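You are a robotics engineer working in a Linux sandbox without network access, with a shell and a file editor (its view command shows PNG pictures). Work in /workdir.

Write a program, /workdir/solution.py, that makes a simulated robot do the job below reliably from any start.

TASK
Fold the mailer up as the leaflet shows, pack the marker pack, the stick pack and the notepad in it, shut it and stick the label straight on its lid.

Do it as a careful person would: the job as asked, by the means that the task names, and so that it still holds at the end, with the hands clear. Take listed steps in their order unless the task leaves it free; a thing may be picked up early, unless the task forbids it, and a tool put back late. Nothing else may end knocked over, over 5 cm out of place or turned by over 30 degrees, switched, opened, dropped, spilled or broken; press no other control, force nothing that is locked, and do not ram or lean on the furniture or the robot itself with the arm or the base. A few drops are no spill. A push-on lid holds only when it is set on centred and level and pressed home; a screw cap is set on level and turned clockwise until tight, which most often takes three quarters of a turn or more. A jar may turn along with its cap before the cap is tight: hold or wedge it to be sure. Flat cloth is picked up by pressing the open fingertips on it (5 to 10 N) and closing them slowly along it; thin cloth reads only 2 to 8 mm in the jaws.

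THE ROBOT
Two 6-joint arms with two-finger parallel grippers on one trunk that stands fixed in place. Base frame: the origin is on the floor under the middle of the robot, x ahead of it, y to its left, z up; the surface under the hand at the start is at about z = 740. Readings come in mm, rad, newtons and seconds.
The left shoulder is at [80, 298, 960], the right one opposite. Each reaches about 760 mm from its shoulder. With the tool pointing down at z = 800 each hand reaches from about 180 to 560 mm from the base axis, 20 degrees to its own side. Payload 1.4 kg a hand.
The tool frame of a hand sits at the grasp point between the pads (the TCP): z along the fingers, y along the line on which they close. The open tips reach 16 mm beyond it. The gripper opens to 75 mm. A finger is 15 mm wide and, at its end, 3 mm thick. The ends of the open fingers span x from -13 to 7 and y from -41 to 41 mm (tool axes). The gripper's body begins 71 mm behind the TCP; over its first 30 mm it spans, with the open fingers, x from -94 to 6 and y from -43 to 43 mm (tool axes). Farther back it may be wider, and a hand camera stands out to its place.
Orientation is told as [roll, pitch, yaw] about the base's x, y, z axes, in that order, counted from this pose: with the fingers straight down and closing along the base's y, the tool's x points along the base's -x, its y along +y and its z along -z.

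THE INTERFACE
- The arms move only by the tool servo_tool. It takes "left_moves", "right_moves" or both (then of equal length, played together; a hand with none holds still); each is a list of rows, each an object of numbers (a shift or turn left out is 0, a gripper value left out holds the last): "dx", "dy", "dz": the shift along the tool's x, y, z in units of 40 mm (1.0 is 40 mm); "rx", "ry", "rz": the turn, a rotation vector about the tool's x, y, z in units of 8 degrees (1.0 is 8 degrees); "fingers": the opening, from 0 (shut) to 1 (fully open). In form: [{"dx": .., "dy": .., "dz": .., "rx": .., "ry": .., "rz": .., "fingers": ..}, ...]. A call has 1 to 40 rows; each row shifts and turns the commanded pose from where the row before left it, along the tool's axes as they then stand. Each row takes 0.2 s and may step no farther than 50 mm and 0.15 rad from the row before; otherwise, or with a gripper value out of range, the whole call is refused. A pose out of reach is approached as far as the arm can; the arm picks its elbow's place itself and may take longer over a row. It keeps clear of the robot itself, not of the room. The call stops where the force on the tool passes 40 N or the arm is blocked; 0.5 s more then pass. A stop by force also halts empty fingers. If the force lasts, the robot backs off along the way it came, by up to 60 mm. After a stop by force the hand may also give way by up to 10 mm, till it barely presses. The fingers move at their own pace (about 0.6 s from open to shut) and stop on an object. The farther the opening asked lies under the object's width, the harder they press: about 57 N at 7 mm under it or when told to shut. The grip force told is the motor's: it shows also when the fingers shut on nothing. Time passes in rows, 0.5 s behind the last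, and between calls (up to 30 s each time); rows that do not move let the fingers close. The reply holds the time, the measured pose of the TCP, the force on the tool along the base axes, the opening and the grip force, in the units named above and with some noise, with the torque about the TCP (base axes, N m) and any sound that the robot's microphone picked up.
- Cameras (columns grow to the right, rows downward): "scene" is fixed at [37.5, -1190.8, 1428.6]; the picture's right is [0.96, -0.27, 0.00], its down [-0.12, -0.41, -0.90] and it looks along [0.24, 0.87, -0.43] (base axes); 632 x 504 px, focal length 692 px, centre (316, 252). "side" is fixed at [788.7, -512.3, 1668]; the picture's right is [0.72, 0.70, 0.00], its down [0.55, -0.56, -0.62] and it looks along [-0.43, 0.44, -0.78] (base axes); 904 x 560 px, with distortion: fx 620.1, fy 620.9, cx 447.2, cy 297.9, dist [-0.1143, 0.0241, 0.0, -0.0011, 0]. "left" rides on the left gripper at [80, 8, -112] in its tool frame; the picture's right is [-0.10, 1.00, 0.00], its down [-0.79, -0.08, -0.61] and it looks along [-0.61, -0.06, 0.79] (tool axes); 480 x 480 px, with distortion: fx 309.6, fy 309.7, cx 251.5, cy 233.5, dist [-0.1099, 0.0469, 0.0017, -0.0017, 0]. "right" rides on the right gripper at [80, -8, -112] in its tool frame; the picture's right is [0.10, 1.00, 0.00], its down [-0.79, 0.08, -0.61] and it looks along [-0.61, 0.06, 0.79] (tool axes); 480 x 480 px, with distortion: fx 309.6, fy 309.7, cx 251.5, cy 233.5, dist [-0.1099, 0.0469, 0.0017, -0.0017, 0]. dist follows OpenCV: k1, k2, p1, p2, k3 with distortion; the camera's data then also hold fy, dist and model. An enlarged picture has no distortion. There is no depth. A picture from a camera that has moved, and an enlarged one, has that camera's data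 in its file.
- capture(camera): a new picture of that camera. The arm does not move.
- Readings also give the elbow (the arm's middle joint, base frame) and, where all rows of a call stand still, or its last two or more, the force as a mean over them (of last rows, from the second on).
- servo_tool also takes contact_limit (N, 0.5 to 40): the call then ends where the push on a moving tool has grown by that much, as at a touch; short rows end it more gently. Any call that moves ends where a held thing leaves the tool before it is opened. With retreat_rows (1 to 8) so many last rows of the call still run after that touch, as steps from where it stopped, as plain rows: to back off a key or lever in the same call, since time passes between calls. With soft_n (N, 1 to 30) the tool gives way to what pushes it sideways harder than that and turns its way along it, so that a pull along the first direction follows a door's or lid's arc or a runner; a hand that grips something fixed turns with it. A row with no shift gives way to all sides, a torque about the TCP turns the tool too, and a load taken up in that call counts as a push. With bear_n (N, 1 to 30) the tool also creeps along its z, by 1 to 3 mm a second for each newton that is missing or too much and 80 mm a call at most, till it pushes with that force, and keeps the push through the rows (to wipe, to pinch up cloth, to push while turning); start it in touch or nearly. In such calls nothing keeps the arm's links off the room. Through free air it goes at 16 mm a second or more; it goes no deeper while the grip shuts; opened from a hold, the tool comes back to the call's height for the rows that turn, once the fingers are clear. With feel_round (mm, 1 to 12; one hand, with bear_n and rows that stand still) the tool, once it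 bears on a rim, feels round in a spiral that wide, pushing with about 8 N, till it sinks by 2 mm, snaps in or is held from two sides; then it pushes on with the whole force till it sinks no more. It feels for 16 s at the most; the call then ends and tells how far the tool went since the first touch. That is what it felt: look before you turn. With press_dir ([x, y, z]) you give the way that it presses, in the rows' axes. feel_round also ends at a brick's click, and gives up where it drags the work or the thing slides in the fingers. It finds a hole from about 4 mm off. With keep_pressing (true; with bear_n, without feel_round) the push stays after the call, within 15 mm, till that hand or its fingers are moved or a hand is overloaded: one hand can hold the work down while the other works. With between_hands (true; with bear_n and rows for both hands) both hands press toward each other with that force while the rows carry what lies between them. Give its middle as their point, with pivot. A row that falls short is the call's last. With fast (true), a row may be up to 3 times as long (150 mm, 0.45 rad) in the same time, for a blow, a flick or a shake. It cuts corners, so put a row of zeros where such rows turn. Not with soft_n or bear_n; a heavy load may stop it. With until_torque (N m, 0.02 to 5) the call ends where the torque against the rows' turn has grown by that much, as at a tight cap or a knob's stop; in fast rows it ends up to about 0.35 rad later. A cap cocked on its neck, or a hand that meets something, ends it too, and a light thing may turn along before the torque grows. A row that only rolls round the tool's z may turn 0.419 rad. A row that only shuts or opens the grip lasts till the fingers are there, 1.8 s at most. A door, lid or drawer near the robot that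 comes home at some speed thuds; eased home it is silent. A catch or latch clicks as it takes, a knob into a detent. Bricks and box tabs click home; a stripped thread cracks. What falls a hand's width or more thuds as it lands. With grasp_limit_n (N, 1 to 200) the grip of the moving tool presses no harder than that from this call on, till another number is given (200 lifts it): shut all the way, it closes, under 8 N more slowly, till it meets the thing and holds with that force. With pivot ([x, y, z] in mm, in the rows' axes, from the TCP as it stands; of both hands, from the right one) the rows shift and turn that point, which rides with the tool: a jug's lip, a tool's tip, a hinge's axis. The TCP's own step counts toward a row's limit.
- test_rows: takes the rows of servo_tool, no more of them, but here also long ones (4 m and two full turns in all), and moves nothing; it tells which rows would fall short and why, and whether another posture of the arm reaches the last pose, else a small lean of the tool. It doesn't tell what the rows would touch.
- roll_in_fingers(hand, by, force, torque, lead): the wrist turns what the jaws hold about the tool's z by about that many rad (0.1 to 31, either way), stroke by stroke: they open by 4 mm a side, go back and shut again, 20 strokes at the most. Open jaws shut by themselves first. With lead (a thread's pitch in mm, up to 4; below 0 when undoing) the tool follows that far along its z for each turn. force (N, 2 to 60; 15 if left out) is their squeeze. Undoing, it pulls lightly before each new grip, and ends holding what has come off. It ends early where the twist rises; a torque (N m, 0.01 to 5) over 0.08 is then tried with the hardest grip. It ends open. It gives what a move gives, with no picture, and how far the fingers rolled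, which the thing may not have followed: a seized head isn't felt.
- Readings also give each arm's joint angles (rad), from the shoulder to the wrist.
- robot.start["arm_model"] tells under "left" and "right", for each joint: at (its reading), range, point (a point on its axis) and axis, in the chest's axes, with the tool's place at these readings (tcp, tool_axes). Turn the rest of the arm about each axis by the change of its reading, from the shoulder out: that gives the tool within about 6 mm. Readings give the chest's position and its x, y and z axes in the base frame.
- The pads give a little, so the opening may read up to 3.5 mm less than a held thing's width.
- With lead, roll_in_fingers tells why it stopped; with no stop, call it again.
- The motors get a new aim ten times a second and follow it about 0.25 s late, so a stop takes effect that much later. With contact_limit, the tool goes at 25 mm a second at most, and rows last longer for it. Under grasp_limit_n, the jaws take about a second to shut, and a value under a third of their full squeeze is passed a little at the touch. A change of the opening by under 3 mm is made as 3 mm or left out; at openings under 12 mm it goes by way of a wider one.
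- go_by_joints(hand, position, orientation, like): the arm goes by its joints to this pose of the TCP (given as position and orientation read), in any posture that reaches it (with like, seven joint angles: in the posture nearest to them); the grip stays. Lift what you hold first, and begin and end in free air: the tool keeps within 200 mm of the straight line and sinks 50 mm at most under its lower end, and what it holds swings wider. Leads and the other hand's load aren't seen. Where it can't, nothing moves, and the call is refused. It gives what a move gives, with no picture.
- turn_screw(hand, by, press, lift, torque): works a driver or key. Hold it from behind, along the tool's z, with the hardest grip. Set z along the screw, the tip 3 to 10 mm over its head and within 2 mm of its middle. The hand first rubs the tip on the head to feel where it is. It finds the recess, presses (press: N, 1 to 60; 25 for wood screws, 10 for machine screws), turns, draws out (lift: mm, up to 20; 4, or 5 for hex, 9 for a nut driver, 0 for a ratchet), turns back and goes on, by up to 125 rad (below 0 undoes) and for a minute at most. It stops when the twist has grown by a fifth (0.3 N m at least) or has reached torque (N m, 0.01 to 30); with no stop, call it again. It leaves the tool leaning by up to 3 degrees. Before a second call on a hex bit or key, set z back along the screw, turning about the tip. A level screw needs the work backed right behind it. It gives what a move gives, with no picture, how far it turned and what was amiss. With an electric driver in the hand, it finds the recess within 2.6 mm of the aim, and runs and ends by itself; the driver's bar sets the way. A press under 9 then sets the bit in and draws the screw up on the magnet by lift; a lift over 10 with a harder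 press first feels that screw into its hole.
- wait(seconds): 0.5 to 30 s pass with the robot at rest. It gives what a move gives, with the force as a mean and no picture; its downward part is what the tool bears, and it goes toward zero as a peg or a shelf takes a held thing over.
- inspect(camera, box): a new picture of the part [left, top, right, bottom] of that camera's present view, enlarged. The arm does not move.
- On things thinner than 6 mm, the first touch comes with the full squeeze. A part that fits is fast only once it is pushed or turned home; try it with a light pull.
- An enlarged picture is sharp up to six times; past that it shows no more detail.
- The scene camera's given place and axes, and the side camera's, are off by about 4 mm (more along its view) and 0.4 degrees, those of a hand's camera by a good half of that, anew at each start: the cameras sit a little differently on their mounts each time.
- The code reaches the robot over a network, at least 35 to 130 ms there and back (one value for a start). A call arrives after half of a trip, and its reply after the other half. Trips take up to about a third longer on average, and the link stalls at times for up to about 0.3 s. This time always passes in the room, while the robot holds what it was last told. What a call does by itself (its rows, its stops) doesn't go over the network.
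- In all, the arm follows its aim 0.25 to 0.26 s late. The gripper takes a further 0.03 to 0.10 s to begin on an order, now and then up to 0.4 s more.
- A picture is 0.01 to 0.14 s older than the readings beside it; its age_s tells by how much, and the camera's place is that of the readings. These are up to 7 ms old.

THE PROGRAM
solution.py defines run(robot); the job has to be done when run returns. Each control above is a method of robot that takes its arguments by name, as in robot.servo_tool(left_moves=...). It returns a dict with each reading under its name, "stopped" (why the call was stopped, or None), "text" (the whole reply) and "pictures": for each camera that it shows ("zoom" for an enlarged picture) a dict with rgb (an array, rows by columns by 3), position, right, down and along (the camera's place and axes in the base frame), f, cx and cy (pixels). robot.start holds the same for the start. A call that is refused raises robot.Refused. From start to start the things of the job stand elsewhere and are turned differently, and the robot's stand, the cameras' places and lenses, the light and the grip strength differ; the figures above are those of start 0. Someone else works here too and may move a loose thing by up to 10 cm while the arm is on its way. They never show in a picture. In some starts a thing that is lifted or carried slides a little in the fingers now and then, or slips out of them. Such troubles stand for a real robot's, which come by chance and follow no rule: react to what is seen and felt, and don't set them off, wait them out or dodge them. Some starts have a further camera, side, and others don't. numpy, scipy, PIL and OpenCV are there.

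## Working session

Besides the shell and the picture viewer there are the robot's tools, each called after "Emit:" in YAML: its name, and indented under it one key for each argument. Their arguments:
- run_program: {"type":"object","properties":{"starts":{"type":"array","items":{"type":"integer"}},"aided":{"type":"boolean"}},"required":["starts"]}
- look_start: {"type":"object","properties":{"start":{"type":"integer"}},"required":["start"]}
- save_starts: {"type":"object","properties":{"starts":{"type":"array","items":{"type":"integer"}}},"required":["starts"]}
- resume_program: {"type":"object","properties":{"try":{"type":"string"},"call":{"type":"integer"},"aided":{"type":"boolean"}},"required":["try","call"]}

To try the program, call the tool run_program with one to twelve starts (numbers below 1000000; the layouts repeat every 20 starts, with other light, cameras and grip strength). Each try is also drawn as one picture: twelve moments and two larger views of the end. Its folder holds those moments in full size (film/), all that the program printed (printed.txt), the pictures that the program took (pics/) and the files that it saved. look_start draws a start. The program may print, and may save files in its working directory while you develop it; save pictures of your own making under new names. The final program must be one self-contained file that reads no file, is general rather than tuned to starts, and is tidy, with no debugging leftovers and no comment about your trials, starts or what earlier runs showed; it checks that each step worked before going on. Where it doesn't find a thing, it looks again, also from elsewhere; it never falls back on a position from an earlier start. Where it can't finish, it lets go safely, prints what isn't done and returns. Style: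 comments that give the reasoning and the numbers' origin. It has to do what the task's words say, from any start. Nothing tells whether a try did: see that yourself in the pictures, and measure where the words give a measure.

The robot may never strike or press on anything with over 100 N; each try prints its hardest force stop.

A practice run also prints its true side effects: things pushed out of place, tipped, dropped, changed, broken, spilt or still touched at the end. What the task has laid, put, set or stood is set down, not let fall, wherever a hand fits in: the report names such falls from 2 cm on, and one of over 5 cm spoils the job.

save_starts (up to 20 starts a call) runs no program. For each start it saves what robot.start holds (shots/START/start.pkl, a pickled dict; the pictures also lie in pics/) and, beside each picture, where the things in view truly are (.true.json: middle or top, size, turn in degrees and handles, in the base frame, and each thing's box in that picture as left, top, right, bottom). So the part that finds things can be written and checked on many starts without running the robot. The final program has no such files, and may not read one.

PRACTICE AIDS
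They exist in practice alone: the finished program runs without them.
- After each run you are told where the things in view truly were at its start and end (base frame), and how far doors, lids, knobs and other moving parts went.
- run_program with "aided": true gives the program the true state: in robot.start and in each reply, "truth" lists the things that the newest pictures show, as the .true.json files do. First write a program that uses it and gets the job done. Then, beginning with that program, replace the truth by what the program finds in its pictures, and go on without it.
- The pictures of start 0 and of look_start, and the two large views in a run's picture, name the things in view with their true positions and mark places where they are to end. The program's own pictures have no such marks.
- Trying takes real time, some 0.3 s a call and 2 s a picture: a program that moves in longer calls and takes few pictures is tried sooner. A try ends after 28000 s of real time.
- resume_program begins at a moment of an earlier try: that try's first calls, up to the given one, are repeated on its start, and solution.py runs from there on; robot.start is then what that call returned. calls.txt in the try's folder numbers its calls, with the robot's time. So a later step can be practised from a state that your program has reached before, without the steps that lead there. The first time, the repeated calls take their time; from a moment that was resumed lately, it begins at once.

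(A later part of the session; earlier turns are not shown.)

```bash
cd /workdir && cat src/a_geo.py src/b_motion.py
```

```text
import functools
import itertools

import cv2
import numpy as np
from scipy import ndimage
from scipy.optimize import least_squares
from scipy.spatial.distance import cdist
from scipy.spatial.transform import Rotation

X, Y, Z = np.eye(3)
TABLE = 740.0                          # height of the table top
DOWN = np.diag([-1.0, 1.0, -1.0])      # tool axes at roll = pitch = yaw = 0
OTHER = {'left': 'right', 'right': 'left'}


def vec(*values):
    return np.array(values, float)


def unit(v):
    return v / np.linalg.norm(v)


def cos(degrees):
    return np.cos(np.radians(degrees))


def sin(degrees):
    return np.sin(np.radians(degrees))


def turn(axis, degrees=None):
    """Rotation matrix about an axis, or of a rotation vector in rad."""
    axis = np.asarray(axis, float)
    return cv2.Rodrigues(axis if degrees is None else unit(axis) * np.radians(degrees))[0]


def turn_vector(rotation):
    return Rotation.from_matrix(rotation).as_rotvec()


def wrap(degrees):
    return (degrees + 180) % 360 - 180


# ---------------------------------------------------------------- the mailer

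CARD = 3.0      # thickness; the creases turn about the middle of the card


def _both_halves(half):
    return half + [(-x, y) for x, y in half[::-1]]


def _panels():
    """The flat blank as measured in pictures from above: name -> (parent, point on the crease,
    crease axis, outline). The origin is the middle of the base, y points to the lid, and a
    positive angle lifts a panel off the table. A trailing + or - tells the side in x."""
    panels = {
        'base': (None, None, None, _both_halves([(103.4, -64.5), (103.4, 64)])),
        'front': ('base', (0, -64.5), -X, _both_halves([(100.5, -64.5), (100.5, -128.8)])),
        'back': ('base', (0, 64), X, _both_halves([(100.5, 64), (100.5, 129)])),
        'lid': ('back', (0, 129), X, _both_halves([(92.5, 129), (92.5, 253.8)])),
        'flap': ('lid', (0, 253.8), X, _both_halves(
            [(87.7, 253.8), (87.7, 293), (85, 303), (78, 310.5), (68, 313.2)]))}
    ear = [(100.5, 67.2), (157, 67.2), (160.5, 71), (160.5, 111.5), (135, 124.5), (100.5, 126.8)]
    sides = {
        'front ear': ('front', ear[0][0], [(x, -y) for x, y in ear]),
        'back ear': ('back', ear[0][0], ear),
        'outer': ('base', 103.4, [(103.4, -65.6), (169, -65.6), (169, 65.6), (103.4, 65.6)]),
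        'top': ('outer', 169, [(169, -62), (175.6, -62), (175.6, 62), (169, 62)]),
        'inner': ('top', 175.6, [(175.6, -62), (239.3, -59.5), (239.3, 59.5), (175.6, 62)]),
        'wing': ('lid', 92.5, [(92.5, 131), (102.6, 134.8), (116, 143.2), (129.3, 158.2),
                               (139.3, 171.5), (148.3, 185.5), (148.3, 228), (92.5, 247.5)])}
    for sign, mark in ((1, '+'), (-1, '-')):
        for name, (parent, crease, outline) in sides.items():
            panels[name + mark] = (parent + mark if parent in sides else parent, (sign * crease, 0),
                                   -sign * Y, [(sign * x, y) for x, y in outline])
    return panels


PANELS = _panels()


def named(part, side):
    return part + ('+' if side > 0 else '-')


class Mailer:
    """Where the mailer stands and how far each crease is folded, in degrees."""

    def __init__(self, x, y, yaw, folds=None):
        self.x, self.y, self.yaw = x, y, yaw
        self.folds = dict.fromkeys(PANELS, 0.0) | (folds or {})

    def but(self, folds):
        return Mailer(self.x, self.y, self.yaw, self.folds | folds)

    @property
    def axes(self):
        return turn(Z, self.yaw)

    def at(self, x, y, z=0.0):
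        """A point of the mailer's frame (z from the table up) in the base frame."""
        return vec(self.x, self.y, TABLE) + self.axes @ vec(x, y, z)

    def local(self, points):
        return (points - self.at(0, 0)) @ self.axes

    def frames(self):
        """For each panel (R, t): R @ (x, y, 0) + t is where its flat point (x, y) now is."""
        frames = {'base': (self.axes, self.at(0, 0, CARD / 2))}
        for name, (parent, point, axis, _) in PANELS.items():
            if parent:
                (rot, shift), own, point = frames[parent], turn(axis, self.folds[name]), vec(*point, 0)
                frames[name] = rot @ own, shift + rot @ (point - own @ point)
        return frames


# ------------------------------------------------------------------ the arms

MOVING = [0, 1, 3, 4, 5, 6]      # of the seven joints that are read, the third is fixed
# How hard each joint holds its aim (N m/rad), from how far it gives under a known push.
STIFFNESS = vec(300, 330, 300, 15, 13, 7)


def _beads(a, b, radius_a, radius_b):
    """Spheres (x, y, z, radius) that fill a tapered rod."""
    count = int(np.linalg.norm(np.subtract(b, a)) / max(6, 0.7 * min(radius_a, radius_b))) + 2
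    return np.linspace([*a, radius_a], [*b, radius_b], count)


@functools.cache
def gripper_spheres(side, gap):
    """The gripper in its tool frame: two triangular blades, the body and the camera."""
    parts = [_beads((-82, y, -86), (-6, y, -86), 15, 15) for y in (-30, 0, 30)]
    for s in (-1, 1):
        y = s * gap / 2
        parts += [_beads((tip, y + 2 * s, 13), (root, y + 13 * s, -68), 3, 13)
                  for tip, root in ((3, -5), (-3, -42), (-4, -80))]
    camera = (92, 8 if side == 'left' else -8, -123)
    return np.vstack(parts + [_beads((-14, 0, -135), camera, 8, 8), [[*camera, 20]]])


class Chain:
    """Kinematics of one arm, from the model that the robot gives at the start."""

    def __init__(self, start, side):
        model, chest = start['arm_model'][side], vec(*start['chest position'])
        self.side = side
        self.zero = vec(*model['at'])[MOVING]
        self.limits = np.array(model['range'])[MOVING]
        self.points = np.array(model['point'])[MOVING] + chest
        self.axes = np.array([unit(vec(*model['axis'][i])) for i in MOVING])
        self.tcp = vec(*model['tcp']) + chest
        self.tool = Rotation.from_matrix(np.array(model['tool_axes']).T).as_matrix()

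    def links(self, q):
        rot, shift, points, axes = np.eye(3), np.zeros(3), [], []
        for point, axis, angle in zip(self.points, self.axes, q - self.zero):
            points.append(rot @ point + shift)
            axes.append(rot @ axis)
            own = turn(axis * angle)
            rot, shift = rot @ own, shift + rot @ (point - own @ point)
        return rot @ self.tcp + shift, rot @ self.tool, np.array(points), np.array(axes)

    def pose(self, q):
        return self.links(q)[:2]

    def solve(self, position, rotation, q):
        """Joint angles near q for a pose, and the miss in mm (a radian counts as 200 mm)."""
        for _ in range(60):
            p, rot, points, axes = self.links(q)
            error = np.r_[position - p, 200 * cv2.Rodrigues(rotation @ rot.T)[0].ravel()]
            if np.abs(error).max() < 0.02:
                break
            jac = np.r_[np.cross(axes, p - points).T, 200 * axes.T]
            step = np.linalg.solve(jac.T @ jac + 25 * np.eye(6), jac.T @ error)
            q = np.clip(q + step * min(1, 0.4 / np.abs(step).max()), *self.limits.T)
        return q, np.linalg.norm(error)

    def give(self, q, point, force):
        """How far the joints give when the tool pushes with this force at this point."""
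        _, _, points, axes = self.links(q)
        return np.cross(axes, point - points) @ force / 1000 / STIFFNESS

    def spheres(self, q, gap):
        """The whole arm as spheres: gripper, roll motor, wrist motor and bracket, both links."""
        p, rot, points, axes = self.links(q)
        hand = gripper_spheres(self.side, 5 * int(np.ceil(max(gap, 0) / 5))).copy()
        hand[:, :3] = hand[:, :3] @ rot.T + p
        wrist = p + rot @ vec(-44, 0, -166)
        outward = unit(points[4] - wrist)
        # The forearm is cranked: it starts 60 mm beside the elbow and is 245 mm long.
        crank = points[3] + turn(axes[2], 13.8) @ unit(points[2] - points[3]) * 245
        return np.vstack([hand, _beads(p + rot @ vec(-44, 0, -120), wrist, 32, 32),
                          _beads(wrist, wrist + 55 * outward, 35, 37), _beads(wrist + 35 * outward, points[3], 36, 45),
                          _beads(points[3], crank, 38, 38), _beads(points[2], points[1], 38, 38)])


def sphere_gap(a, b):
    return (cdist(a[:, :3], b[:, :3]) - a[:, None, 3] - b[None, :, 3]).min()


def outline_distance(points, outline):
    """Distance of 2-D points from a convex outline; 0 inside it."""
    a = np.array(outline, float)
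    edge = np.roll(a, -1, 0) - a
    rel = points[:, None] - a
    along = np.clip((rel * edge).sum(2) / (edge * edge).sum(1), 0, 1)
    side = edge[:, 0] * rel[..., 1] - edge[:, 1] * rel[..., 0]
    outside = (side > 0).any(1) & (side < 0).any(1)
    return np.linalg.norm(rel - along[..., None] * edge, axis=2).min(1) * outside


def panel_gaps(spheres, mailer):
    gaps = {}
    for name, (rot, shift) in mailer.frames().items():
        local = (spheres[:, :3] - shift) @ rot
        gaps[name] = (np.hypot(outline_distance(local[:, :2], PANELS[name][3]), local[:, 2])
                      - spheres[:, 3] - CARD / 2).min()
    return gaps


class Aim:
    """A place for one hand: the tool has the axes `rot`, its fingers are `gap` mm apart, and the
    end of one finger (`finger` = -1 or 1 along the tool's y; 0 is midway between the two) is at
    `at`. The hand pushes with the force `push`, `back` mm behind that end."""
    back = 0.0

    def __init__(self, at, rot, gap=0.0, finger=0, push=(0, 0, 0), back=0.0):
        self.at, self.rot, self.gap, self.finger = np.array(at, float), rot, gap, finger
        self.push, self.back = np.array(push, float), back

    def but(self, by=(0, 0, 0), **changes):
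        new = Aim(**(vars(self) | changes))
        new.at = new.at + by
        return new

    @property
    def tcp(self):
        return self.at - self.rot @ vec(0, self.finger * max(self.gap, 0) / 2, 16)

    def seen_from(self, finger):
        return self.but(self.rot[:, 1] * (finger - self.finger) * max(self.gap, 0) / 2, finger=finger)

    def toward(self, goal, share):
        own = self.seen_from(goal.finger)
        mix = lambda a, b: a + share * (b - a)
        rot = own.rot @ turn(share * turn_vector(own.rot.T @ goal.rot))
        return Aim(mix(own.at, goal.at), rot, mix(own.gap, goal.gap), goal.finger, mix(own.push, goal.push),
                   mix(own.back, goal.back))


class Arm:
    """One arm: what it was last told, what it reads, and how its readings are off."""

    def __init__(self, start, side):
        self.side, self.chain = side, Chain(start, side)
        self.offset = np.zeros(6)        # true joint angles minus those read
        self.shift = np.zeros(3)         # what the offsets leave over at the present work
        self.read(start)
        self.told = self.reading
        self.aim = self.here()

    def read(self, reply):
        get = lambda name: reply[f'{self.side}_{name}']
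        self.reading = vec(*get('position')), Rotation.from_euler('xyz', get('orientation')).as_matrix() @ DOWN
        self.q = vec(*get('joint angles'))[MOVING]
        self.force, self.gap = vec(*get('force')), get('opening')

    def true_pose(self):
        q, _ = self.chain.solve(*self.reading, self.q)
        position, rot = self.chain.pose(q + self.offset)
        return position + self.shift, rot

    def here(self, finger=0):
        position, rot = self.true_pose()
        return Aim(position + 16 * rot[:, 2], rot, self.gap).seen_from(finger)

    def joints_for(self, aim, q=None):
        if q is None:       # a half-bent arm that points at the aim
            base = self.chain.points[0]
            q = np.radians([0, 35, 100, 45, 90, 0])
            q[0] = np.arctan2(aim.at[1] - base[1], aim.at[0] - base[0]) * self.chain.axes[0, 2]
        return self.chain.solve(aim.tcp - self.shift, aim.rot, q)

    def room(self, aims):
        """Spheres of all that the arm fills at these aims, as it stands and as it is told to
        stand (the robot keeps the told poses apart); None if an aim is out of reach."""
        spheres, q = [], None
        for aim in aims:
            q, miss = self.joints_for(aim, q)
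            asked = q + self.chain.give(q, aim.at - aim.back * aim.rot[:, 2], aim.push)
            if miss > 1 or (np.abs(asked - self.chain.limits.mean(1)) > np.ptp(self.chain.limits, axis=1) / 2 - 0.05).any():
                return None
            spheres += [self.chain.spheres(pose, aim.gap) for pose in ([q, asked] if aim.push.any() else [q])]
        return spheres

    def between(self, start, goal):
        """Aims up to a goal, at most 30 mm apart. The tool turns as it does when the joints turn
        evenly, so it never passes the end of the wrist's range."""
        q0, q1 = self.joints_for(start)[0], self.joints_for(goal)[0]
        count = int(max(np.abs(q1 - q0).max() / 0.13, np.linalg.norm(goal.tcp - start.tcp) / 30)) + 1
        aims = []
        for share in np.arange(1, count) / count:
            rot = self.chain.pose(q0 + share * (q1 - q0))[1]
            aims.append(Aim(start.tcp + share * (goal.tcp - start.tcp) + 16 * rot[:, 2], rot,
                            start.gap + share * (goal.gap - start.gap)))
        return aims + [goal]

    def spheres(self):
        return self.chain.spheres(self.q + self.offset, self.gap)

    def command(self, aim, q):
        """The pose to ask for. The soft joints give under a push, so it lies beyond the aim."""
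        q, _ = self.joints_for(aim, q)
        asked = q - self.offset + self.chain.give(q, aim.at - aim.back * aim.rot[:, 2], aim.push)
        return q, self.chain.pose(np.clip(asked, *self.chain.limits.T))


def _rows_needed(a, b, step, degrees):
    return max(1, int(np.ceil(max(np.linalg.norm(b[0] - a[0]) / step,
                                  np.degrees(np.linalg.norm(turn_vector(a[1].T @ b[1]))) / degrees) - 1e-6)))


class Rig:
    """The robot, moved by aims in the true base frame."""

    def __init__(self, robot):
        self.robot = robot
        self.arms = {side: Arm(robot.start, side) for side in OTHER}
        self.reply = robot.start

    def take(self, reply):
        self.reply = reply
        for arm in self.arms.values():
            arm.read(reply)
        return reply

    def move(self, paths, step=40, degrees=7.5, **options):
        """Leads each hand through its list of aims; lists for both hands are played together.
        step and degrees are the most that an aim advances in a row of 0.2 s."""
        paths = {side: [path] if isinstance(path, Aim) else list(path) for side, path in paths.items()}
        arms = {side: self.arms[side] for side in paths}
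        rows = {side: [] for side in paths}
        q = {side: arm.q for side, arm in arms.items()}
        for index in range(max(map(len, paths.values()))):
            goals = {side: path[min(index, len(path) - 1)] for side, path in paths.items()}
            count = max(_rows_needed((arms[side].aim.tcp, arms[side].aim.rot), (goal.tcp, goal.rot), step, degrees)
                        for side, goal in goals.items())
            for share in np.arange(1, count + 1) / count:
                ends = {}
                for side, arm in arms.items():
                    aim = arm.aim.toward(goals[side], share)
                    q[side], pose = arm.command(aim, q[side])
                    ends[side] = pose, aim.gap
                # A change of push moves the command as well: keep that within a row's limits.
                parts = max(_rows_needed(arms[side].told, pose, max(min(45, 1.3 * step), 10), 8.2)
                            for side, (pose, _) in ends.items())
                for side, (pose, gap) in ends.items():
                    rows[side] += self._rows(arms[side].told, pose, parts, gap)
                    arms[side].told = pose
            for side, arm in arms.items():
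                arm.aim = goals[side]
        for first in range(0, len(next(iter(rows.values()))), 40):
            self.take(self.robot.servo_tool(**{f'{side}_moves': own[first:first + 40]
                                               for side, own in rows.items()}, **options))
            if self.reply['stopped']:
                self.resume(arms)
                return False
        return True

    @staticmethod
    def _rows(start, end, count, gap):
        spin = turn_vector(start[1].T @ end[1]) / count
        rows = []
        for i in range(count):
            shift = (start[1] @ turn(spin * i)).T @ (end[0] - start[0]) / count
            values = [*shift / 40, *np.degrees(spin) / 8, np.clip(gap / 75, 0, 1)]
            rows.append(dict(zip(('dx', 'dy', 'dz', 'rx', 'ry', 'rz', 'fingers'), map(float, values))))
        return rows

    def resume(self, arms):
        """After a stop the command lies where the tool got to."""
        for arm in arms.values():
            arm.told, arm.aim = arm.reading, arm.here().but(gap=arm.aim.gap)

    def go(self, side, *aims, **options):
        return self.move({side: aims}, **options)

    def wait(self, seconds):
        self.take(self.robot.wait(seconds=seconds))

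    def touch(self, side, aim, depth=14, force=6):
        """Lowers the fingers in 2 mm steps from the aim till they bear on something. Returns the
        aim at that height, or None. The force reading holds up to 5 N of joint friction."""
        arm = self.arms[side]
        for down in range(0, depth + 1, 2):
            self.go(side, aim.but(-down * Z), step=15)
            if arm.force[2] > force:
                return aim.but(at=vec(*aim.at[:2], arm.here(aim.finger).at[2] + 0.08 * arm.force[2]))
        return None



    def bear(self, side, force, rows=8, way=-Z, **options):
        """Lets the robot creep along this way till it pushes with the force."""
        arm = self.arms[side]
        self.take(self.robot.servo_tool(**{f'{side}_moves': [{'dz': 0.0}] * rows}, bear_n=force,
                                        press_dir=[float(v) for v in way @ arm.told[1]], **options))
        self.resume({side: arm})
```

```bash
cd /workdir && cat src/c_room.py src/e_fold.py src/dev.py src/dev2.py; cat mkx.sh last.sh; cat exp.py
```

```text
# ------------------------------------------------------- finding room to move

CHEST = (130, 370, 870, 930)      # the plate that carries the arms: front, half width, bottom, top


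def tool_axes(closing, pointing):
    z = unit(pointing)
    y = unit(closing - z * (closing @ z))
    return np.column_stack([np.cross(y, z), y, z])


def leaning(toward, degrees):
    """A direction that points down and leans by so many degrees toward a level one."""
    return sin(degrees) * toward - cos(degrees) * Z


class Room:
    """What stands on the table, and ways for an arm between it."""

    def __init__(self, rig):
        self.rig = rig
        self.box = None
        self.things = {}        # name -> spheres
        self.holding = {}       # side -> the aim at which that hand holds the mailer

    def gap(self, spheres, boxes, others=()):
        """The least distance of an arm from the table, the chest, the things, the mailer in each
        of these states and other spheres. The robot keeps its own parts 20 mm apart."""
        x, y, z, r = spheres.T
        hand = z < TABLE + 300
        chest = np.linalg.norm(np.maximum(0, [x - CHEST[0], abs(y) - CHEST[1], CHEST[2] - z, z - CHEST[3]]), axis=0) - r
        gaps = [(z - r).min() - TABLE, chest[:-12].min()]
        if hand.any():
            gaps += [min(panel_gaps(spheres[hand], box).values()) for box in boxes]
            gaps += [sphere_gap(spheres[hand], thing) for thing in self.things.values()]
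        return min(gaps + [sphere_gap(spheres, other) - 12 for other in others])

    def clearance(self, side, aims, boxes=(), others=(), touching=45):
        """The least gap at these aims, the last mm of the fingers aside; -inf out of reach."""
        room = self.rig.arms[side].room(aims)
        if room is None:
            return -np.inf
        poses = [aim for aim in aims for _ in range(1 + aim.push.any())]
        return min(self.gap(spheres[(spheres[:, :3] - aim.at) @ aim.rot[:, 2] < -touching] if touching else spheres,
                            boxes, others) for aim, spheres in zip(poses, room))

    def park(self, side, gap=None):
        """A place out to the hand's own side, above all that stands on the table."""
        arm = self.rig.arms[side]
        return Aim((290, 330 if side == 'left' else -330, TABLE + 170), DOWN, arm.aim.gap if gap is None else gap)

    @staticmethod
    def in_way(idle, arm, aims):
        return any(sphere_gap(arm.chain.spheres(arm.joints_for(aim)[0], aim.gap), idle.spheres()) < 30 for aim in aims)

    def travel(self, side, goal, margin=14, make_way=True):
        """Takes a hand through free air to a goal: straight, over the top or by way of its own
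        side, whichever comes first with that margin, or else has the most room."""
        arm, other = self.rig.arms[side], self.rig.arms[OTHER[side]]
        start, park = arm.aim.but(push=0 * Z), self.park(side, goal.gap)
        up = lambda aim, height: aim.but(max(0, TABLE + height - aim.at[2]) * Z)
        front = lambda aim: aim.but(-60 * X + 30 * Z)
        ways = [[], [up(start, 90), up(goal, 90)], [up(start, 150), up(goal, 150)], [front(start), front(goal)],
                [park], [up(start, 130), park, up(goal, 130)], [front(start), park, front(goal)],
                [up(start, 270), up(goal, 270)], [park, up(goal, 270)], [up(start, 270), park]]
        if make_way and other.side not in self.holding and self.in_way(other, arm, arm.between(start, goal)):
            self.travel(other.side, self.park(other.side), make_way=False)
        others, best = [other.spheres()], (-np.inf, None)
        ends = min(margin, *[self.clearance(side, [aim], [self.box], others, 0) - 2 for aim in (start, goal)])
        for way in ways:
            path = [aim for a, b in zip([start] + way, way + [goal]) for aim in arm.between(a, b)]
            room = self.clearance(side, path, [self.box], others, 0)
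            if room > best[0] or best[1] is None:
                best = room, path
            if room >= ends:
                break
        self.travelled = best[0], ways.index(way)
        return self.rig.move({side: best[1]})


# ------------------------------------------------------------------- folding

HAND = {-1: 'left', 1: 'right'}       # the hand on each side of the mailer's x
SETTING = 8                           # seconds that a crease takes to set while it is held


class Crease:
    """The crease of a panel where it now lies: `out` points along the unfolded panel and `up` is
    the side that it folds to. `along` picks a place on the crease, as on the flat blank."""

    def __init__(self, box, name, along):
        parent, point, axis, _ = PANELS[name]
        rot, shift = box.frames()[parent]
        self.origin = rot @ (vec(*point, 0) * (1 - abs(axis)) + along * abs(axis)) + shift
        self.axis, self.up = rot @ axis, rot[:, 2]
        self.out = np.cross(self.up, self.axis)

    def radial(self, angle):
        return cos(angle) * self.out + sin(angle) * self.up

    def at(self, angle, radius):
        return self.origin + radius * self.radial(angle)

    def force(self, angle, inward, onward=0.0):
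        return onward * self.radial(angle + 90) - inward * self.radial(angle)

    def angle(self, point):
        return np.degrees(np.arctan2((point - self.origin) @ self.up, (point - self.origin) @ self.out))

    def radius(self, point):
        return np.linalg.norm(np.cross(point - self.origin, self.axis))


class Folder:
    def __init__(self, rig, room):
        self.rig, self.room = rig, room
        self.holding = room.holding

    @property
    def box(self):
        return self.room.box

    def best(self, side, plans, boxes=(), others=()):
        """Of several lists of aims for one job, the one with the most room."""
        rooms = [self.room.clearance(side, plan, boxes, others) for plan in plans]
        return plans[int(np.argmax(rooms))], max(rooms)

    def hold(self, side, spots, work, boxes=(), force=24, sideways=0 * Z):
        """Presses the mailer on the table with shut fingers at one of these spots, leaning away
        from the aims `work` of the other hand."""
        box, arm = self.box, self.rig.arms[side]
        others = [np.vstack(self.rig.arms[OTHER[side]].room(work))]
        choices = []
        for spot, (lean, way), camera in itertools.product(
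                spots, [(0, 0), *itertools.product((20, 35, 48), range(0, 360, 45))], range(180, 361, 45)):
            rot = box.axes @ turn(vec(sin(way), -cos(way), 0), lean) @ turn(Z, camera - 180) @ DOWN
            aim = Aim(box.at(*spot, CARD), rot, push=sideways - force * Z)
            choices.append((min(self.room.clearance(side, [aim], [box, *boxes], others), 25) - lean / 10, aim))
        self.held_room, aim = max(choices, key=lambda choice: choice[0])
        aim = aim.but(push=0 * Z)
        self.room.travel(side, aim.but(25 * Z))
        self.press({side: aim}, force)

    def let_go(self, *sides):
        aims = {side: self.holding.pop(side).but(push=0 * Z) for side in sides}
        self.rig.move({side: [aim.but(4 * Z), aim.but(30 * Z)] for side, aim in aims.items()}, step=20)

    def pad(self, crease, lean, finger):
        """Tool axes that turn the pad of one finger toward the crease, the tip ahead."""
        return tool_axes(finger * crease.out, leaning(-crease.out, lean))

    def peel_path(self, crease, length, push, finger, top=28):
        rot = self.pad(crease, 6, finger)
        at = lambda angle, radius, *force: Aim(crease.at(angle, radius) - CARD / 2 * Z, rot, 75, finger,
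                                               crease.force(angle, *force))
        return [at(0, length + 10, 0), at(0, length, min(push, 8), -6), at(0, length, push, -5), at(0, length, push),
                *[at(angle, length, push, push / 4) for angle in np.linspace(0, top, int(top / 14) + 1)[1:]]]

    def fold_path(self, crease, length, start, end, finger):
        """Wedges the pad under the raised edge, which rides 12 mm above the tip, and goes on with
        the tip on the panel's face."""
        aims = []
        for angle in [start, *range(int(start) + 12, end, 14), end]:
            rot = self.pad(crease, np.interp(angle, (60, 120), (24, 10)), finger)
            at = crease.at(angle, length) + 12 * rot[:, 2] if angle < 66 else crease.at(angle, length - 14)
            at[2] = max(at[2], TABLE + 3)
            aims.append(Aim(at + CARD / 2 * crease.radial(angle - 90), rot, np.interp(angle, (90, 140), (75, 55)), finger,
                            crease.force(angle, np.interp(angle, (30, 65), (3, 0)), 2)))
        return [aims[0].but(15 * crease.out, push=0 * Z)] + aims

    def lift_path(self, crease, finger):
        """Wedges the pad under a side flap's peeled edge and pushes the flap upright. It curls on
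        the way, so the tip draws in."""
        def aim(angle, radius, lean, push):
            return Aim(crease.at(angle, radius), self.pad(crease, lean, finger), 75, finger, crease.force(angle, push, push))
        return [aim(0.5, 152, 26, 0), aim(0.5, 128, 26, 2), aim(10, 122, 26, 1.5), aim(25, 116, 26, 1), aim(45, 108, 22, 1),
                aim(65, 98, 15, 1), aim(82, 90, 8, 1)]

    def peel(self, side, path, crease, against=0.0, seconds=3):
        """Lifts an edge off the table by the friction of a pad that pushes against it."""
        rig, holder = self.rig, OTHER[side]
        self.room.travel(side, path[0].but(20 * Z))
        floor = rig.touch(side, path[0].but(5 * Z), force=7)
        if floor is None:
            return
        path = [aim.but(floor.at - path[0].at) for aim in path]
        held = self.holding[holder]
        rig.go(side, path[1], step=8)
        rig.move({side: path[2], holder: held.but(push=held.push + against * crease.out)}, step=10)
        rig.move({side: path[3:], holder: [held.but(push=held.push + against * crease.out * (aim.push @ crease.out) / (path[2].push @ crease.out)) for aim in path[3:]]}, step=10)
        rig.wait(seconds)
        clear = path[-1].but(12 * crease.out, push=0 * Z)
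        rig.move({side: [clear, clear.but(at=path[0].at + 12 * crease.out + max(12, 0.6 * (clear.at[2] - TABLE)) * Z)], holder: held}, step=20)

    def press(self, aims, force):
        """Brings fingertips that stand over the card down on it with this force. The height is
        known to about 5 mm and an arm gives 1 mm for 2.5 N, so that goes in steps."""
        self.rig.move({side: aim.but(-3 * Z) for side, aim in aims.items()}, step=15)
        for _ in range(2):
            self.rig.move({side: aim.but(push=-force * Z) for side, aim in aims.items()}, step=15)
            aims = {side: aim.but(np.clip((self.rig.arms[side].force[2] - force) / 2.5, -4, 4) * Z)
                    for side, aim in aims.items()}
        self.holding |= {side: aim.but(push=-force * Z) for side, aim in aims.items()}

    def slide(self, poses, spots):
        """Slides the blank through these poses under a fingertip of each hand."""
        rig, force = self.rig, 10
        rot = turn(Y, -15) @ DOWN
        aims = {side: Aim(self.box.at(*spot, CARD), rot) for side, spot in spots.items()}
        for side, aim in aims.items():
            self.room.travel(side, aim.but(25 * Z))
        self.press(aims, force)
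        paths = {}
        for side, spot in spots.items():
            held = self.holding[side]
            shifts = [pose.at(*spot) - self.box.at(*spot) for pose in poses]
            ways = np.diff([0 * Z] + shifts, axis=0)
            paths[side] = [held.but(shift, push=held.push + 0.3 * force * way / max(np.linalg.norm(way), 3))
                           for shift, way in zip(shifts, ways)]
            self.holding[side] = paths[side][-1]
        rig.move(paths, step=15)
        self.let_go(*spots)

    def twist_path(self, crease, radius, angles, slant, finger):
        """The jaws hold a panel at this radius and turn it. They point along the crease, downward,
        slanted toward the crease by so many degrees."""
        along = crease.axis * -np.sign(crease.axis[2] or 1)
        aims = []
        for angle in angles:
            rot = tool_axes(finger * crease.radial(angle + 90), cos(slant) * along - sin(slant) * crease.radial(angle))
            aims.append(Aim(crease.at(angle, radius) + 16 * rot[:, 2], rot, -10))
        return aims

    def raise_path(self, sign, start, end, last=37):
        """The jaws hold a standing back ear and turn it, and with it the back wall, about the
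        wall's crease. The tool ends at the tilt `last`; past 40 degrees its camera would meet the
        front wall."""
        aims = []
        for angle in np.linspace(start, end, int((end - start) / 8) + 2):
            box = self.box.but({'back': angle})
            tcp = Crease(box, named('back ear', sign), 104).at(92, 42)
            rot = tool_axes(-box.axes[:, 0], leaning(box.axes[:, 1], last + angle - end))
            aims.append(Aim(tcp + 16 * rot[:, 2] + 12 * box.axes[:, 1] * (angle > start), rot, -10, push=-3 * Z * (angle > start)))
        return aims

    def roll_path(self, sign):
        """The back of the inner finger curls a side flap and tips it over the ears while the outer
        finger raises its outer wall; then the inner finger turns the inner wall down. The tool ends
        tilted so far that the edge of its body, 87 mm behind the tips, can press on the roll."""
        box = self.box
        outward, ahead = sign * box.axes[:, 0], box.axes[:, 1]

        def aim(x, z, lean, pitch, gap, push=0.0):
            rot = turn(ahead, sign * lean) @ tool_axes(-box.axes[:, 0], leaning(ahead, pitch))
            return Aim(box.at(sign * x, 34, z), rot, gap, sign, -push * outward)

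        return [aim(255, 14, 38, 30, 4), aim(222, 16, 38, 30, 4, 2), aim(195, 38, 42, 36, 20, 2), aim(160, 64, 45, 44, 42, 2),
                aim(110, 80, 45, 50, 55, 3), aim(85, 82, 45, 50, 55, 3), aim(68, 82, 42, 50, 55, 2), aim(58, 68, 22, 50, 53, 1),
                aim(61, 50, 5, 50, 46), aim(70, 38, 0, 50, 36), aim(84, 31, 0, 50, 22), aim(94, 29, 0, 50, 12)]

    def both_ears(self, sign):
        """The jaws lie across the gap between the two ears of a side."""
        box = self.box
        rot = tool_axes(-box.axes[:, 0], leaning(box.axes[:, 1], 38))
        return Aim(box.at(sign * 99, 8, 28), rot, -10), Aim(box.at(sign * 99, 16, 13), rot, -10)

    def bear(self, side, aim, force, tries=6):
        """Goes on down from an aim, 2 mm at most a step, till the hand bears with this force."""
        arm = self.rig.arms[side]
        for share in np.minimum(1, -aim.push[2] / force + np.arange(1, tries + 1) / 3):
            aim = aim.but(np.clip((arm.force[2] + aim.push[2]) / 4, -2, 2) * Z, push=-share * force * Z)
            self.rig.go(side, aim, step=6)
        return aim
import pickle, os, sys, time
np.set_printoptions(precision=1, suppress=True, linewidth=200)
LOG = open('log.txt', 'w')
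def log(*a): print(*a, file=LOG); LOG.flush()
def I(v): return '(' + ','.join(str(int(round(x))) for x in v) + ')'
TRUE = {'front wall': 'front', 'back wall': 'back', 'lid': 'lid', 'tuck flap': 'flap'}
for w, m in (('left', '-'), ('right', '+')):
    TRUE.update({f'{w} front ear': 'front ear' + m, f'{w} back ear': 'back ear' + m, f'{w} outer wall': 'outer' + m,
                 f'{w} wall top': 'top' + m, f'{w} inner wall': 'inner' + m, f'{w} lid wing': 'wing' + m})
class Spy:
    """wraps the robot: counts calls, follows the truth, logs"""
    def __init__(s, robot, n=0, box=None):
        s.robot = robot; s.n = n; s.start = robot.start; s.box = box or Mailer(0, 0, 0); s.Refused = robot.Refused; s.last = None; s.tilt = 0; s.things = {}
        s.note(robot.start)
    def note(s, r):
        for t in r.get('truth') or []:
            n = t['name']; s.things[n] = t
            if n == 'mailer': s.box.x, s.box.y, s.box.yaw, s.tilt = *t['centre'][:2], t['yaw'], t['tilt']
            elif 'now' in t: s.box.folds[TRUE.get(n[7:], n[7:])] = t['now']
    def state(s):
        b = s.box
        return f"[{b.x:.0f},{b.y:.0f},{b.yaw:.0f}{' t%d' % s.tilt if s.tilt else ''}] " + ' '.join(f"{k.replace(' ear', 'E')}={v:.0f}" for k, v in b.folds.items() if abs(v) > 1)
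    def __getattr__(s, name):
        def call(**kw):
            r = getattr(s.robot, name)(**kw); s.n += 1; s.note(r); return r
        return call
class DevRig(Rig):
    verbose = True; prev = {}
    def changes(s):
        b = s.robot.box; now = {'at': (round(b.x), round(b.y), round(b.yaw), s.robot.tilt), **{k: round(v) for k, v in b.folds.items()}}
        out = ' '.join(f"{k.replace(' ear', 'E')}={v}".replace(', ', ',') for k, v in now.items() if s.prev.get(k, 0) != v); s.prev = now
        return out
    def move(s, paths, tag='', **kw):
        miss = 0
        for side, path in paths.items():
            for a in ([path] if isinstance(path, Aim) else path): miss = max(miss, s.arms[side].joints_for(a)[1])
        fingers = {side: ([path] if isinstance(path, Aim) else path)[-1].finger for side, path in paths.items()}
        goal = {side: ([path] if isinstance(path, Aim) else path)[-1] for side, path in paths.items()}
        ok = super().move(paths, **kw); b = s.robot.box; r = s.reply
        if s.verbose or not ok or miss > 1 or 'leant' in r['text']:
            sp = {k: a.chain.spheres(a.q + a.offset, a.gap) for k, a in s.arms.items()}; g = sphere_gap(sp['left'], sp['right'])
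            txt = ' '.join(f"{side[0]}{I(b.local(s.arms[side].here(fingers[side]).at))} e{I((s.arms[side].here(fingers[side]).at - goal[side].at) @ b.axes)} F{I(s.arms[side].force @ b.axes)} o{s.arms[side].gap:.0f}" for side in paths)
            snd = s.words()
            log(f"#{s.robot.n} {tag}", txt, f'HANDS{g:.0f}' if g < 12 else '', f'IK{miss:.0f}' if miss > 1 else '', snd, '>', s.changes())
        return ok
    def touch(s, side, aim, **kw):
        v, s.verbose = s.verbose, False; out = super().touch(side, aim, **kw); s.verbose = v
        if v: log(f'#{s.robot.n} touch', side, None if out is None else round(out.at[2] - TABLE, 1))
        return out
    def bear(s, side, force, **kw):
        super().bear(side, force, **kw); b = s.robot.box; a = s.arms[side]
        log(f'#{s.robot.n} bear', I(b.local(a.here().at)), 'F', I(a.force @ b.axes), f'o{a.gap:.1f}', s.words(), '>', s.changes())
    def words(s): return ' | '.join(l[:110] for l in s.reply['text'].split('\n') if not l.startswith(('left_', 'right_', 'chest', 'clock', 'left joints', 'right joints', 'stops so far')))
    def snap(s, cam, P, half):
        c = s.cams[cam]; Q = (np.array(P) - c['position']) @ np.array([c['right'], c['down'], c['along']]).T
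        u = c['f'] * Q[:2] / Q[2] + [c['cx'], c['cy']]; w = half * c['f'] / Q[2]; H, W = c['shape']
        s.robot.inspect(camera=cam, box=[int(v) for v in (max(0, u[0] - w), max(0, u[1] - w * H / W), min(W, u[0] + w), min(H, u[1] + w * H / W))])
        log(f'#{s.robot.n} snap >', s.changes())
    def save(s, name, **extra):
        pickle.dump(dict(n=s.robot.n, box=vars(s.robot.box), cams=s.cams, extra=extra, arms={k: {**vars(a), 'chain': vars(a.chain), 'aim': vars(a.aim)} for k, a in s.arms.items()}), open(f'state_{name}.pkl', 'wb'))
        log(f'=== saved {name} at call {s.robot.n}:', s.robot.state())
def make(cls, d):
    o = cls.__new__(cls); vars(o).update(d); return o
def dev_rig(robot, state=None):
    if state is None:
        rig = DevRig(Spy(robot)); rig.cams = {k: {**{a: b for a, b in c.items() if a != 'rgb'}, 'shape': c['rgb'].shape[:2]} for k, c in robot.start['pictures'].items()}
        return rig
    d = pickle.load(open('/workdir/runs/' + state + '.pkl', 'rb')); rig = DevRig.__new__(DevRig)
    rig.robot = Spy(robot, d['n'], make(Mailer, d['box'])); rig.cams = d['cams']; rig.reply = robot.start; rig.extra = d['extra']
    rig.arms = {k: make(Arm, {**a, 'chain': make(Chain, a['chain']), 'aim': make(Aim, a['aim'])}) for k, a in d['arms'].items()}
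    return rig
def tool(box, camera, lean=(0, 0)):
    """tool axes: camera side toward this direction (deg, mailer frame), tips leaning toward +x / +y by these degrees"""
    return box.axes @ turn(X, lean[1]) @ turn(Y, -lean[0]) @ turn(Z, camera - 180) @ DOWN
def best_hold(rig, side, box, spots, work, states=(), push=-26 * Z, show=3):
    arm = rig.arms[side]; room = rig.arms[OTHER[side]].room(work); assert room is not None, 'work out of reach'
    room = np.vstack(room); out = []
    for spot in spots:
        for lean, way in [(0, 0)] + [(l, w) for l in (20, 35, 48) for w in range(0, 360, 45)]:
            for camera in range(0, 360, 45):
                rot = box.axes @ turn(vec(sin(way), -cos(way), 0), lean) @ turn(Z, camera - 180) @ DOWN
                aim = Aim(box.at(*spot, 3), rot, push=push); own = arm.room([aim])
                if own is None: continue
                high = own[0][own[0][:, 2] - own[0][:, 3] > -1e9][np.linalg.norm(own[0][:, :3] - aim.at, axis=1) > 50]
                gap = min(min(sphere_gap(o, room) for o in own), 2 * ((high[:, 2] - high[:, 3]).min() - TABLE), *[2 * min(panel_gaps(high, s).values()) for s in states])
                out.append((min(gap, 45) - lean / 10, gap, spot, lean, way, camera, aim))
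    out.sort(key=lambda o: -o[0])
    for o in out[:show]: log('hold', round(o[1]), *o[2:6])
    return out[0][-1]
def setup(robot,state=None):
    rig=dev_rig(robot,state); room=Room(rig); room.box=rig.robot.box.but({}); F=Folder(rig,room)
    if state: F.holding.update({k:make(Aim,v) for k,v in rig.extra['holding'].items()})
    def look(pic=False,P=(0,0,40),half=260,cam='side'):
        if pic: rig.snap(cam,rig.robot.box.at(*P),half)
        room.box=rig.robot.box.but({}); return room.box
    def save(n): rig.save(n,holding={k:vars(v) for k,v in F.holding.items()})
    return rig,room,F,look,save
#!/bin/bash
cd /workdir; ./mk.sh src/a_geo.py src/b_motion.py src/c_room.py src/e_fold.py src/dev.py src/dev2.py ${1:-exp.py}
#!/bin/bash
# newest run: log + sheet of the pictures taken in the resumed part (N newest)
cd /workdir; d=$(ls -d runs/* | tail -1); cut -c1-220 $d/log.txt | tail -${4:-70}; python3 sheet.py ${1:-3} ${2:-500} $(ls $d/pics/*.png | grep -v -E "/000_" | tail -${3:-6}) 2>/dev/null
def run(robot):
    rig,room,F,look,save=setup(robot,'042_start19/state_g'); T=rig.robot.box; L,R='left','right'
    box=look(); h=rig.arms[R].aim.but(gap=24,push=0*Z); rig.go(R,h); rig.go(R,h.but(-70*h.rot[:,2])); F.holding.clear()
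    room.travel(R,room.park(R))
    rot=tool_axes(-box.axes[:,0],leaning(box.axes[:,1],35)); a=Aim(box.at(-100,30,35),rot,30)
    rig.go(L,a.but(45*Z),a,step=15); rig.go(L,a.but(gap=-10),grasp_limit_n=40); a=a.but(vec(-15,85,0),gap=-10); rig.go(L,a,step=15); F.holding[L]=F.bear(L,a,24,4)
    box=look(True); c=Crease(box,'top+',0); p=F.peel_path(c,70,9,-1,50); F.peel(R,p,c,5,6); box=look(True); save('p')
    p=F.roll_path(1)
    room.travel(R,p[0].but(30*Z)); rig.go(R,*p[:4],step=15,grasp_limit_n=200); rig.go(R,*p[4:7],step=15)
    rig.go(R,*p[7:10],step=10,degrees=5); rig.go(R,*p[10:],step=8); a=p[-1].seen_from(0).but(gap=-10,back=87); rig.go(R,a,grasp_limit_n=30); rig.wait(2); save('r')
    rig.go(R,a,grasp_limit_n=5); a=F.bear(R,a,30,7); look(True)
    rig.go(R,a.but(gap=30))
    end=p[-1]; rig.go(R,end.but(gap=40)); rig.go(R,end.but(70*Z,gap=40))
    h=F.holding.pop(L).but(push=0*Z); rig.go(L,h); h=h.but(gap=30); rig.go(L,h); rig.go(L,h.but(60*Z)); room.travel(L,room.park(L)); room.travel(R,room.park(R)); look(True); look(True,half=200,cam='scene'); save('g')
```

View /workdir/start0/pics/000_side.png

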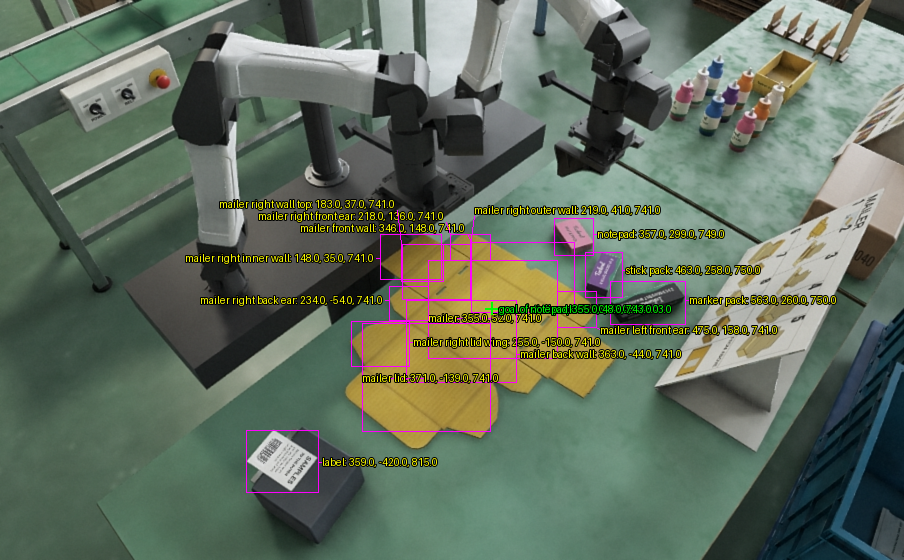

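```bash
cd /workdir && ls v/ | head -80; ls runs | tail -20; cat runs/042_start19/log.txt | cut -c1-200 | tail -60; cat off.py; cat sheet.py
```

```text
a.png
scenes0.png
scenes1.png
sides0.png
sides1.png
025_start19
026_start19
027_start19
028_start19
029_start19
030_start19
031_start19
032_start19
033_start19
034_start19
035_start19
036_start19
037_start19
038_start19
039_start19
040_start19
041_start19
042_start19
043_start19
044_start19
#200  r(102,-28,14) e(3,-8,0) F(-1,0,-2) o24    > at=(404,-18,-91,0) front=91 back=90 frontE+=88 backE+=92 wing+=1 frontE-=90 backE-=90 outer-=90 top-=70 inner-=110 wing-=1
#201  r(101,30,38) e(2,-8,3) F(0,-2,2) o24    > 
#202  r(99,31,37) e(0,-7,2) F(3,-5,1) o2    > at=(404,-18,-91,1) backE+=90 top-=71 inner-=109
#203  r(100,28,28) e(1,-15,1) F(2,-10,21) o3    > at=(404,-18,-91,0)
#204  r(100,27,27) e(1,-15,-2) F(1,-10,22) o3    > 
#205  r(101,26,26) e(2,-17,-5) F(2,-10,21) o2    > top-=72 inner-=108
#206  r(101,25,26) e(2,-17,-6) F(1,-5,21) o2    > 
#207 snap > 
#208  l(-99,29,18) e(-1,0,-1) F(4,1,30) o9    > 
#209  l(-99,29,18) e(-1,0,-1) F(3,0,32) o9    > top-=73 inner-=107
#210  l(-99,29,18) e(-1,0,-1) F(3,0,33) o9    > 
#211 snap > 
=== saved t at call 211: [404,-18,-91] front=91 back=90 frontE+=88 backE+=90 frontE-=90 backE-=90 outer-=90 top-=73 inner-=107 wing-=1
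#212  l(-91,34,26) e(3,0,-3) F(1,-1,-3) o40   heard: click, click > top-=82 inner-=97
#213  l(-87,40,103) e(7,6,4) F(0,0,-2) o40    > 
#214 snap > 
=== saved g at call 214: [404,-18,-91] front=91 back=90 frontE+=88 backE+=90 frontE-=90 backE-=90 outer-=90 top-=82 inner-=97 wing-=1
import pickle,sys,os,types
for f in ('a_geo','b_motion','c_room','e_fold'): exec(open(f'/workdir/src/{f}.py').read())
exec(open('/workdir/src/dev.py').read().replace("open('log.txt', 'w')","sys.stdout"))
START=pickle.load(open('/workdir/shots/19/start.pkl','rb'))
rig=Rig(types.SimpleNamespace(start=START)); room=Room(rig); F=Folder(rig,room)
import sys,glob
from PIL import Image, ImageDraw
def sheet(files,cols,w,out='v/a.png'):
    ims=[Image.open(f).convert('RGB') if isinstance(f,str) else Image.fromarray(f) for f in files]
    h=max(int(w*i.size[1]/i.size[0]) for i in ims)
    W=Image.new('RGB',(cols*w,-(-len(ims)//cols)*h))
    for k,i in enumerate(ims):
        j=i.resize((w,int(w*i.size[1]/i.size[0])),Image.LANCZOS)
        ImageDraw.Draw(j).text((3,3),files[k].split('/')[-1][:-4] if isinstance(files[k],str) else str(k),fill=(255,0,0))
        W.paste(j,((k%cols)*w,(k//cols)*h))
    W.save(out)
if __name__=='__main__': sheet(sys.argv[3:],int(sys.argv[1]),int(sys.argv[2]))
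```

```bash
cd /workdir && grep -H -E "front=1[3-9][0-9]" runs/*/log.txt | cut -c1-210 | tail -30; ls runs/030_start19 runs/029_start19; sed -n 1,45p runs/030_start19/log.txt | cut -c1-190
```

```text
runs/022_start19/log.txt:#23  l(-71,-32,23) e(-2,-8,14) F(3,-3,29) o25    > front=144 frontE+=-18 frontE-=-18
runs/022_start19/log.txt:#24 snap > front=145 frontE+=-19 frontE-=-19
runs/022_start19/log.txt:#26  l(-67,-24,24) e(3,0,15) F(4,-3,29) o25    > front=149 frontE+=-31 frontE-=-31
runs/022_start19/log.txt:#29  l(-66,-17,19) e(4,6,10) F(1,-2,19) o25    > front=160 frontE+=-76 frontE-=-76
runs/022_start19/log.txt:#32  l(-67,-18,19) e(2,5,10) F(1,-3,19) o25    > front=161 frontE+=-76 frontE-=-76
runs/023_start19/log.txt:#46 to 100 l(-105,-45,28) e(-12,-22,0) F(-4,-7,3) o0    > at=(452,39,-98,0) front=134 backE+=1 outer+=1 frontE-=0
runs/023_start19/log.txt:#48 to 130 l(-82,-43,30) e(-10,-11,2) F(-2,-2,3) o0    > front=136 frontE-=-6
runs/030_start19/log.txt:#78  l(-27,-30,39) e(-3,1,4) F(-2,-5,6) o55    > at=(406,-12,-96,0) front=135
runs/029_start19:
calls.txt
film
film.png
log.txt
pics
printed.txt
solution.py
state_a.pkl
state_b.pkl

runs/030_start19:
calls.txt
film
film.png
log.txt
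pics
printed.txt
solution.py
state_c.pkl
state_d.pkl
#61  r(45,26,33) e(5,-4,5) F(-1,-1,1) o0    > at=(396,8,-92,0) backE+=92 backE-=90
#62  r(33,25,19) e(-7,-5,19) F(-3,-5,12) o0    > backE+=112
#63  r(23,23,4) e(1,-3,1) F(-4,-2,26) o0    > at=(399,-9,-93,0) backE+=129
#64  r(23,24,4) e(0,-3,1) F(-4,-2,26) o0    > 
room -16.04466050085405
#65  l(-40,-147,21) e(0,-4,1) F(-3,-2,0) o75    > 
#71 touch left -0.3
#72  l(-39,-128,-2) e(2,5,-2) F(-2,-14,3) o75    > at=(399,-10,-93,0) backE+=128
#73  l(-39,-126,-1) e(1,7,-1) F(-3,-21,0) o75 r(21,18,4) e(0,-8,0) F(-5,9,27) o0    > backE+=129
#74  l(-39,-120,26) e(-1,11,-4) F(1,-11,-4) o75    > at=(403,-12,-95,0) front=19
#76  l(-39,-160,13) e(-3,0,1) F(0,-1,2) o75 r(22,21,3) e(3,-3,0) F(-1,0,28) o0    > front=6
peel True
#77  l(-29,-115,38) e(-4,-20,-7) F(1,-8,-3) o75    > at=(404,-12,-95,0) front=32
#78  l(-27,-30,39) e(-3,1,4) F(-2,-5,6) o55    > at=(406,-12,-96,0) front=135
#80 snap > frontE+=-2 frontE-=-2
#81  l(-20,-81,96) e(3,3,-3) F(1,1,-2) o60    > front=80 frontE+=-1 frontE-=-1
#82  r(21,20,34) e(2,0,1) F(-2,4,-1) o0    > backE+=102
#83  l(-331,-152,168) e(-3,-1,-2) F(0,-1,-1) o60    > backE+=99
#84 snap > 
=== saved c at call 84: [406,-12,-96] front=80 frontE+=-1 backE+=99 frontE-=-1 backE-=90
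#85  l(-142,-2,30) e(-2,-2,2) F(-2,-4,1) o0    > backE+=98
#86  l(-143,-5,5) e(-3,-5,5) F(-1,0,10) o0    > backE+=97
#87  l(-144,-6,3) e(-4,-6,0) F(-1,1,21) o0    > 
#88  l(-144,-6,3) e(-4,-6,-1) F(0,1,20) o0    > 
room 23.0
#89  r(136,-75,76) e(0,-7,1) F(-2,3,0) o70    > at=(407,-13,-95,0) front=75
#90  r(138,-67,34) e(1,-8,3) F(0,0,1) o70    > 
#91  r(138,-58,34) e(1,-1,3) F(3,-1,3) o2    > at=(407,-13,-96,0) front=78 frontE+=19
#92 snap > 
#93  r(99,-30,39) e(-1,1,4) F(3,-2,2) o3    > front=80 frontE+=89
#94  r(59,-60,36) e(-3,-3,5) F(1,0,4) o3    > at=(407,-13,-96,1) front=79 frontE+=159 backE+=92 outer-=1
#96 snap > front=78
#97  r(97,-31,40) e(-2,0,4) F(-1,3,6) o2    > at=(407,-13,-96,0) frontE+=92 outer-=0
#98  r(100,-33,39) e(0,-2,3) F(2,-1,0) o30    > 
#99  r(99,-39,79) e(0,1,-1) F(1,1,-2) o30    > 
#100  l(-142,0,33) e(-2,1,-3) F(0,0,-1) o0    > 
#101  r(329,-87,171) e(1,-4,1) F(-1,1,-2) o30    > wing-=1
#102  r(146,-9,29) e(6,-9,1) F(1,-2,2) o0    > 
#103  r(145,-9,4) e(5,-9,4) F(2,0,11) o0    > 
#104  r(147,-10,3) e(7,-10,0) F(1,-3,20) o0    > 
#105  r(147,-10,3) e(7,-10,-1) F(0,0,20) o0    > 
room 23.0
#106  l(-139,-70,76) e(-1,-4,1) F(-2,0,1) o70    > 
#107  l(-138,-62,33) e(0,-5,1) F(0,0,2) o70    > 
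#108  l(-137,-54,32) e(1,0,1) F(1,2,1) o2    > at=(406,-12,-95,0) frontE-=19
```

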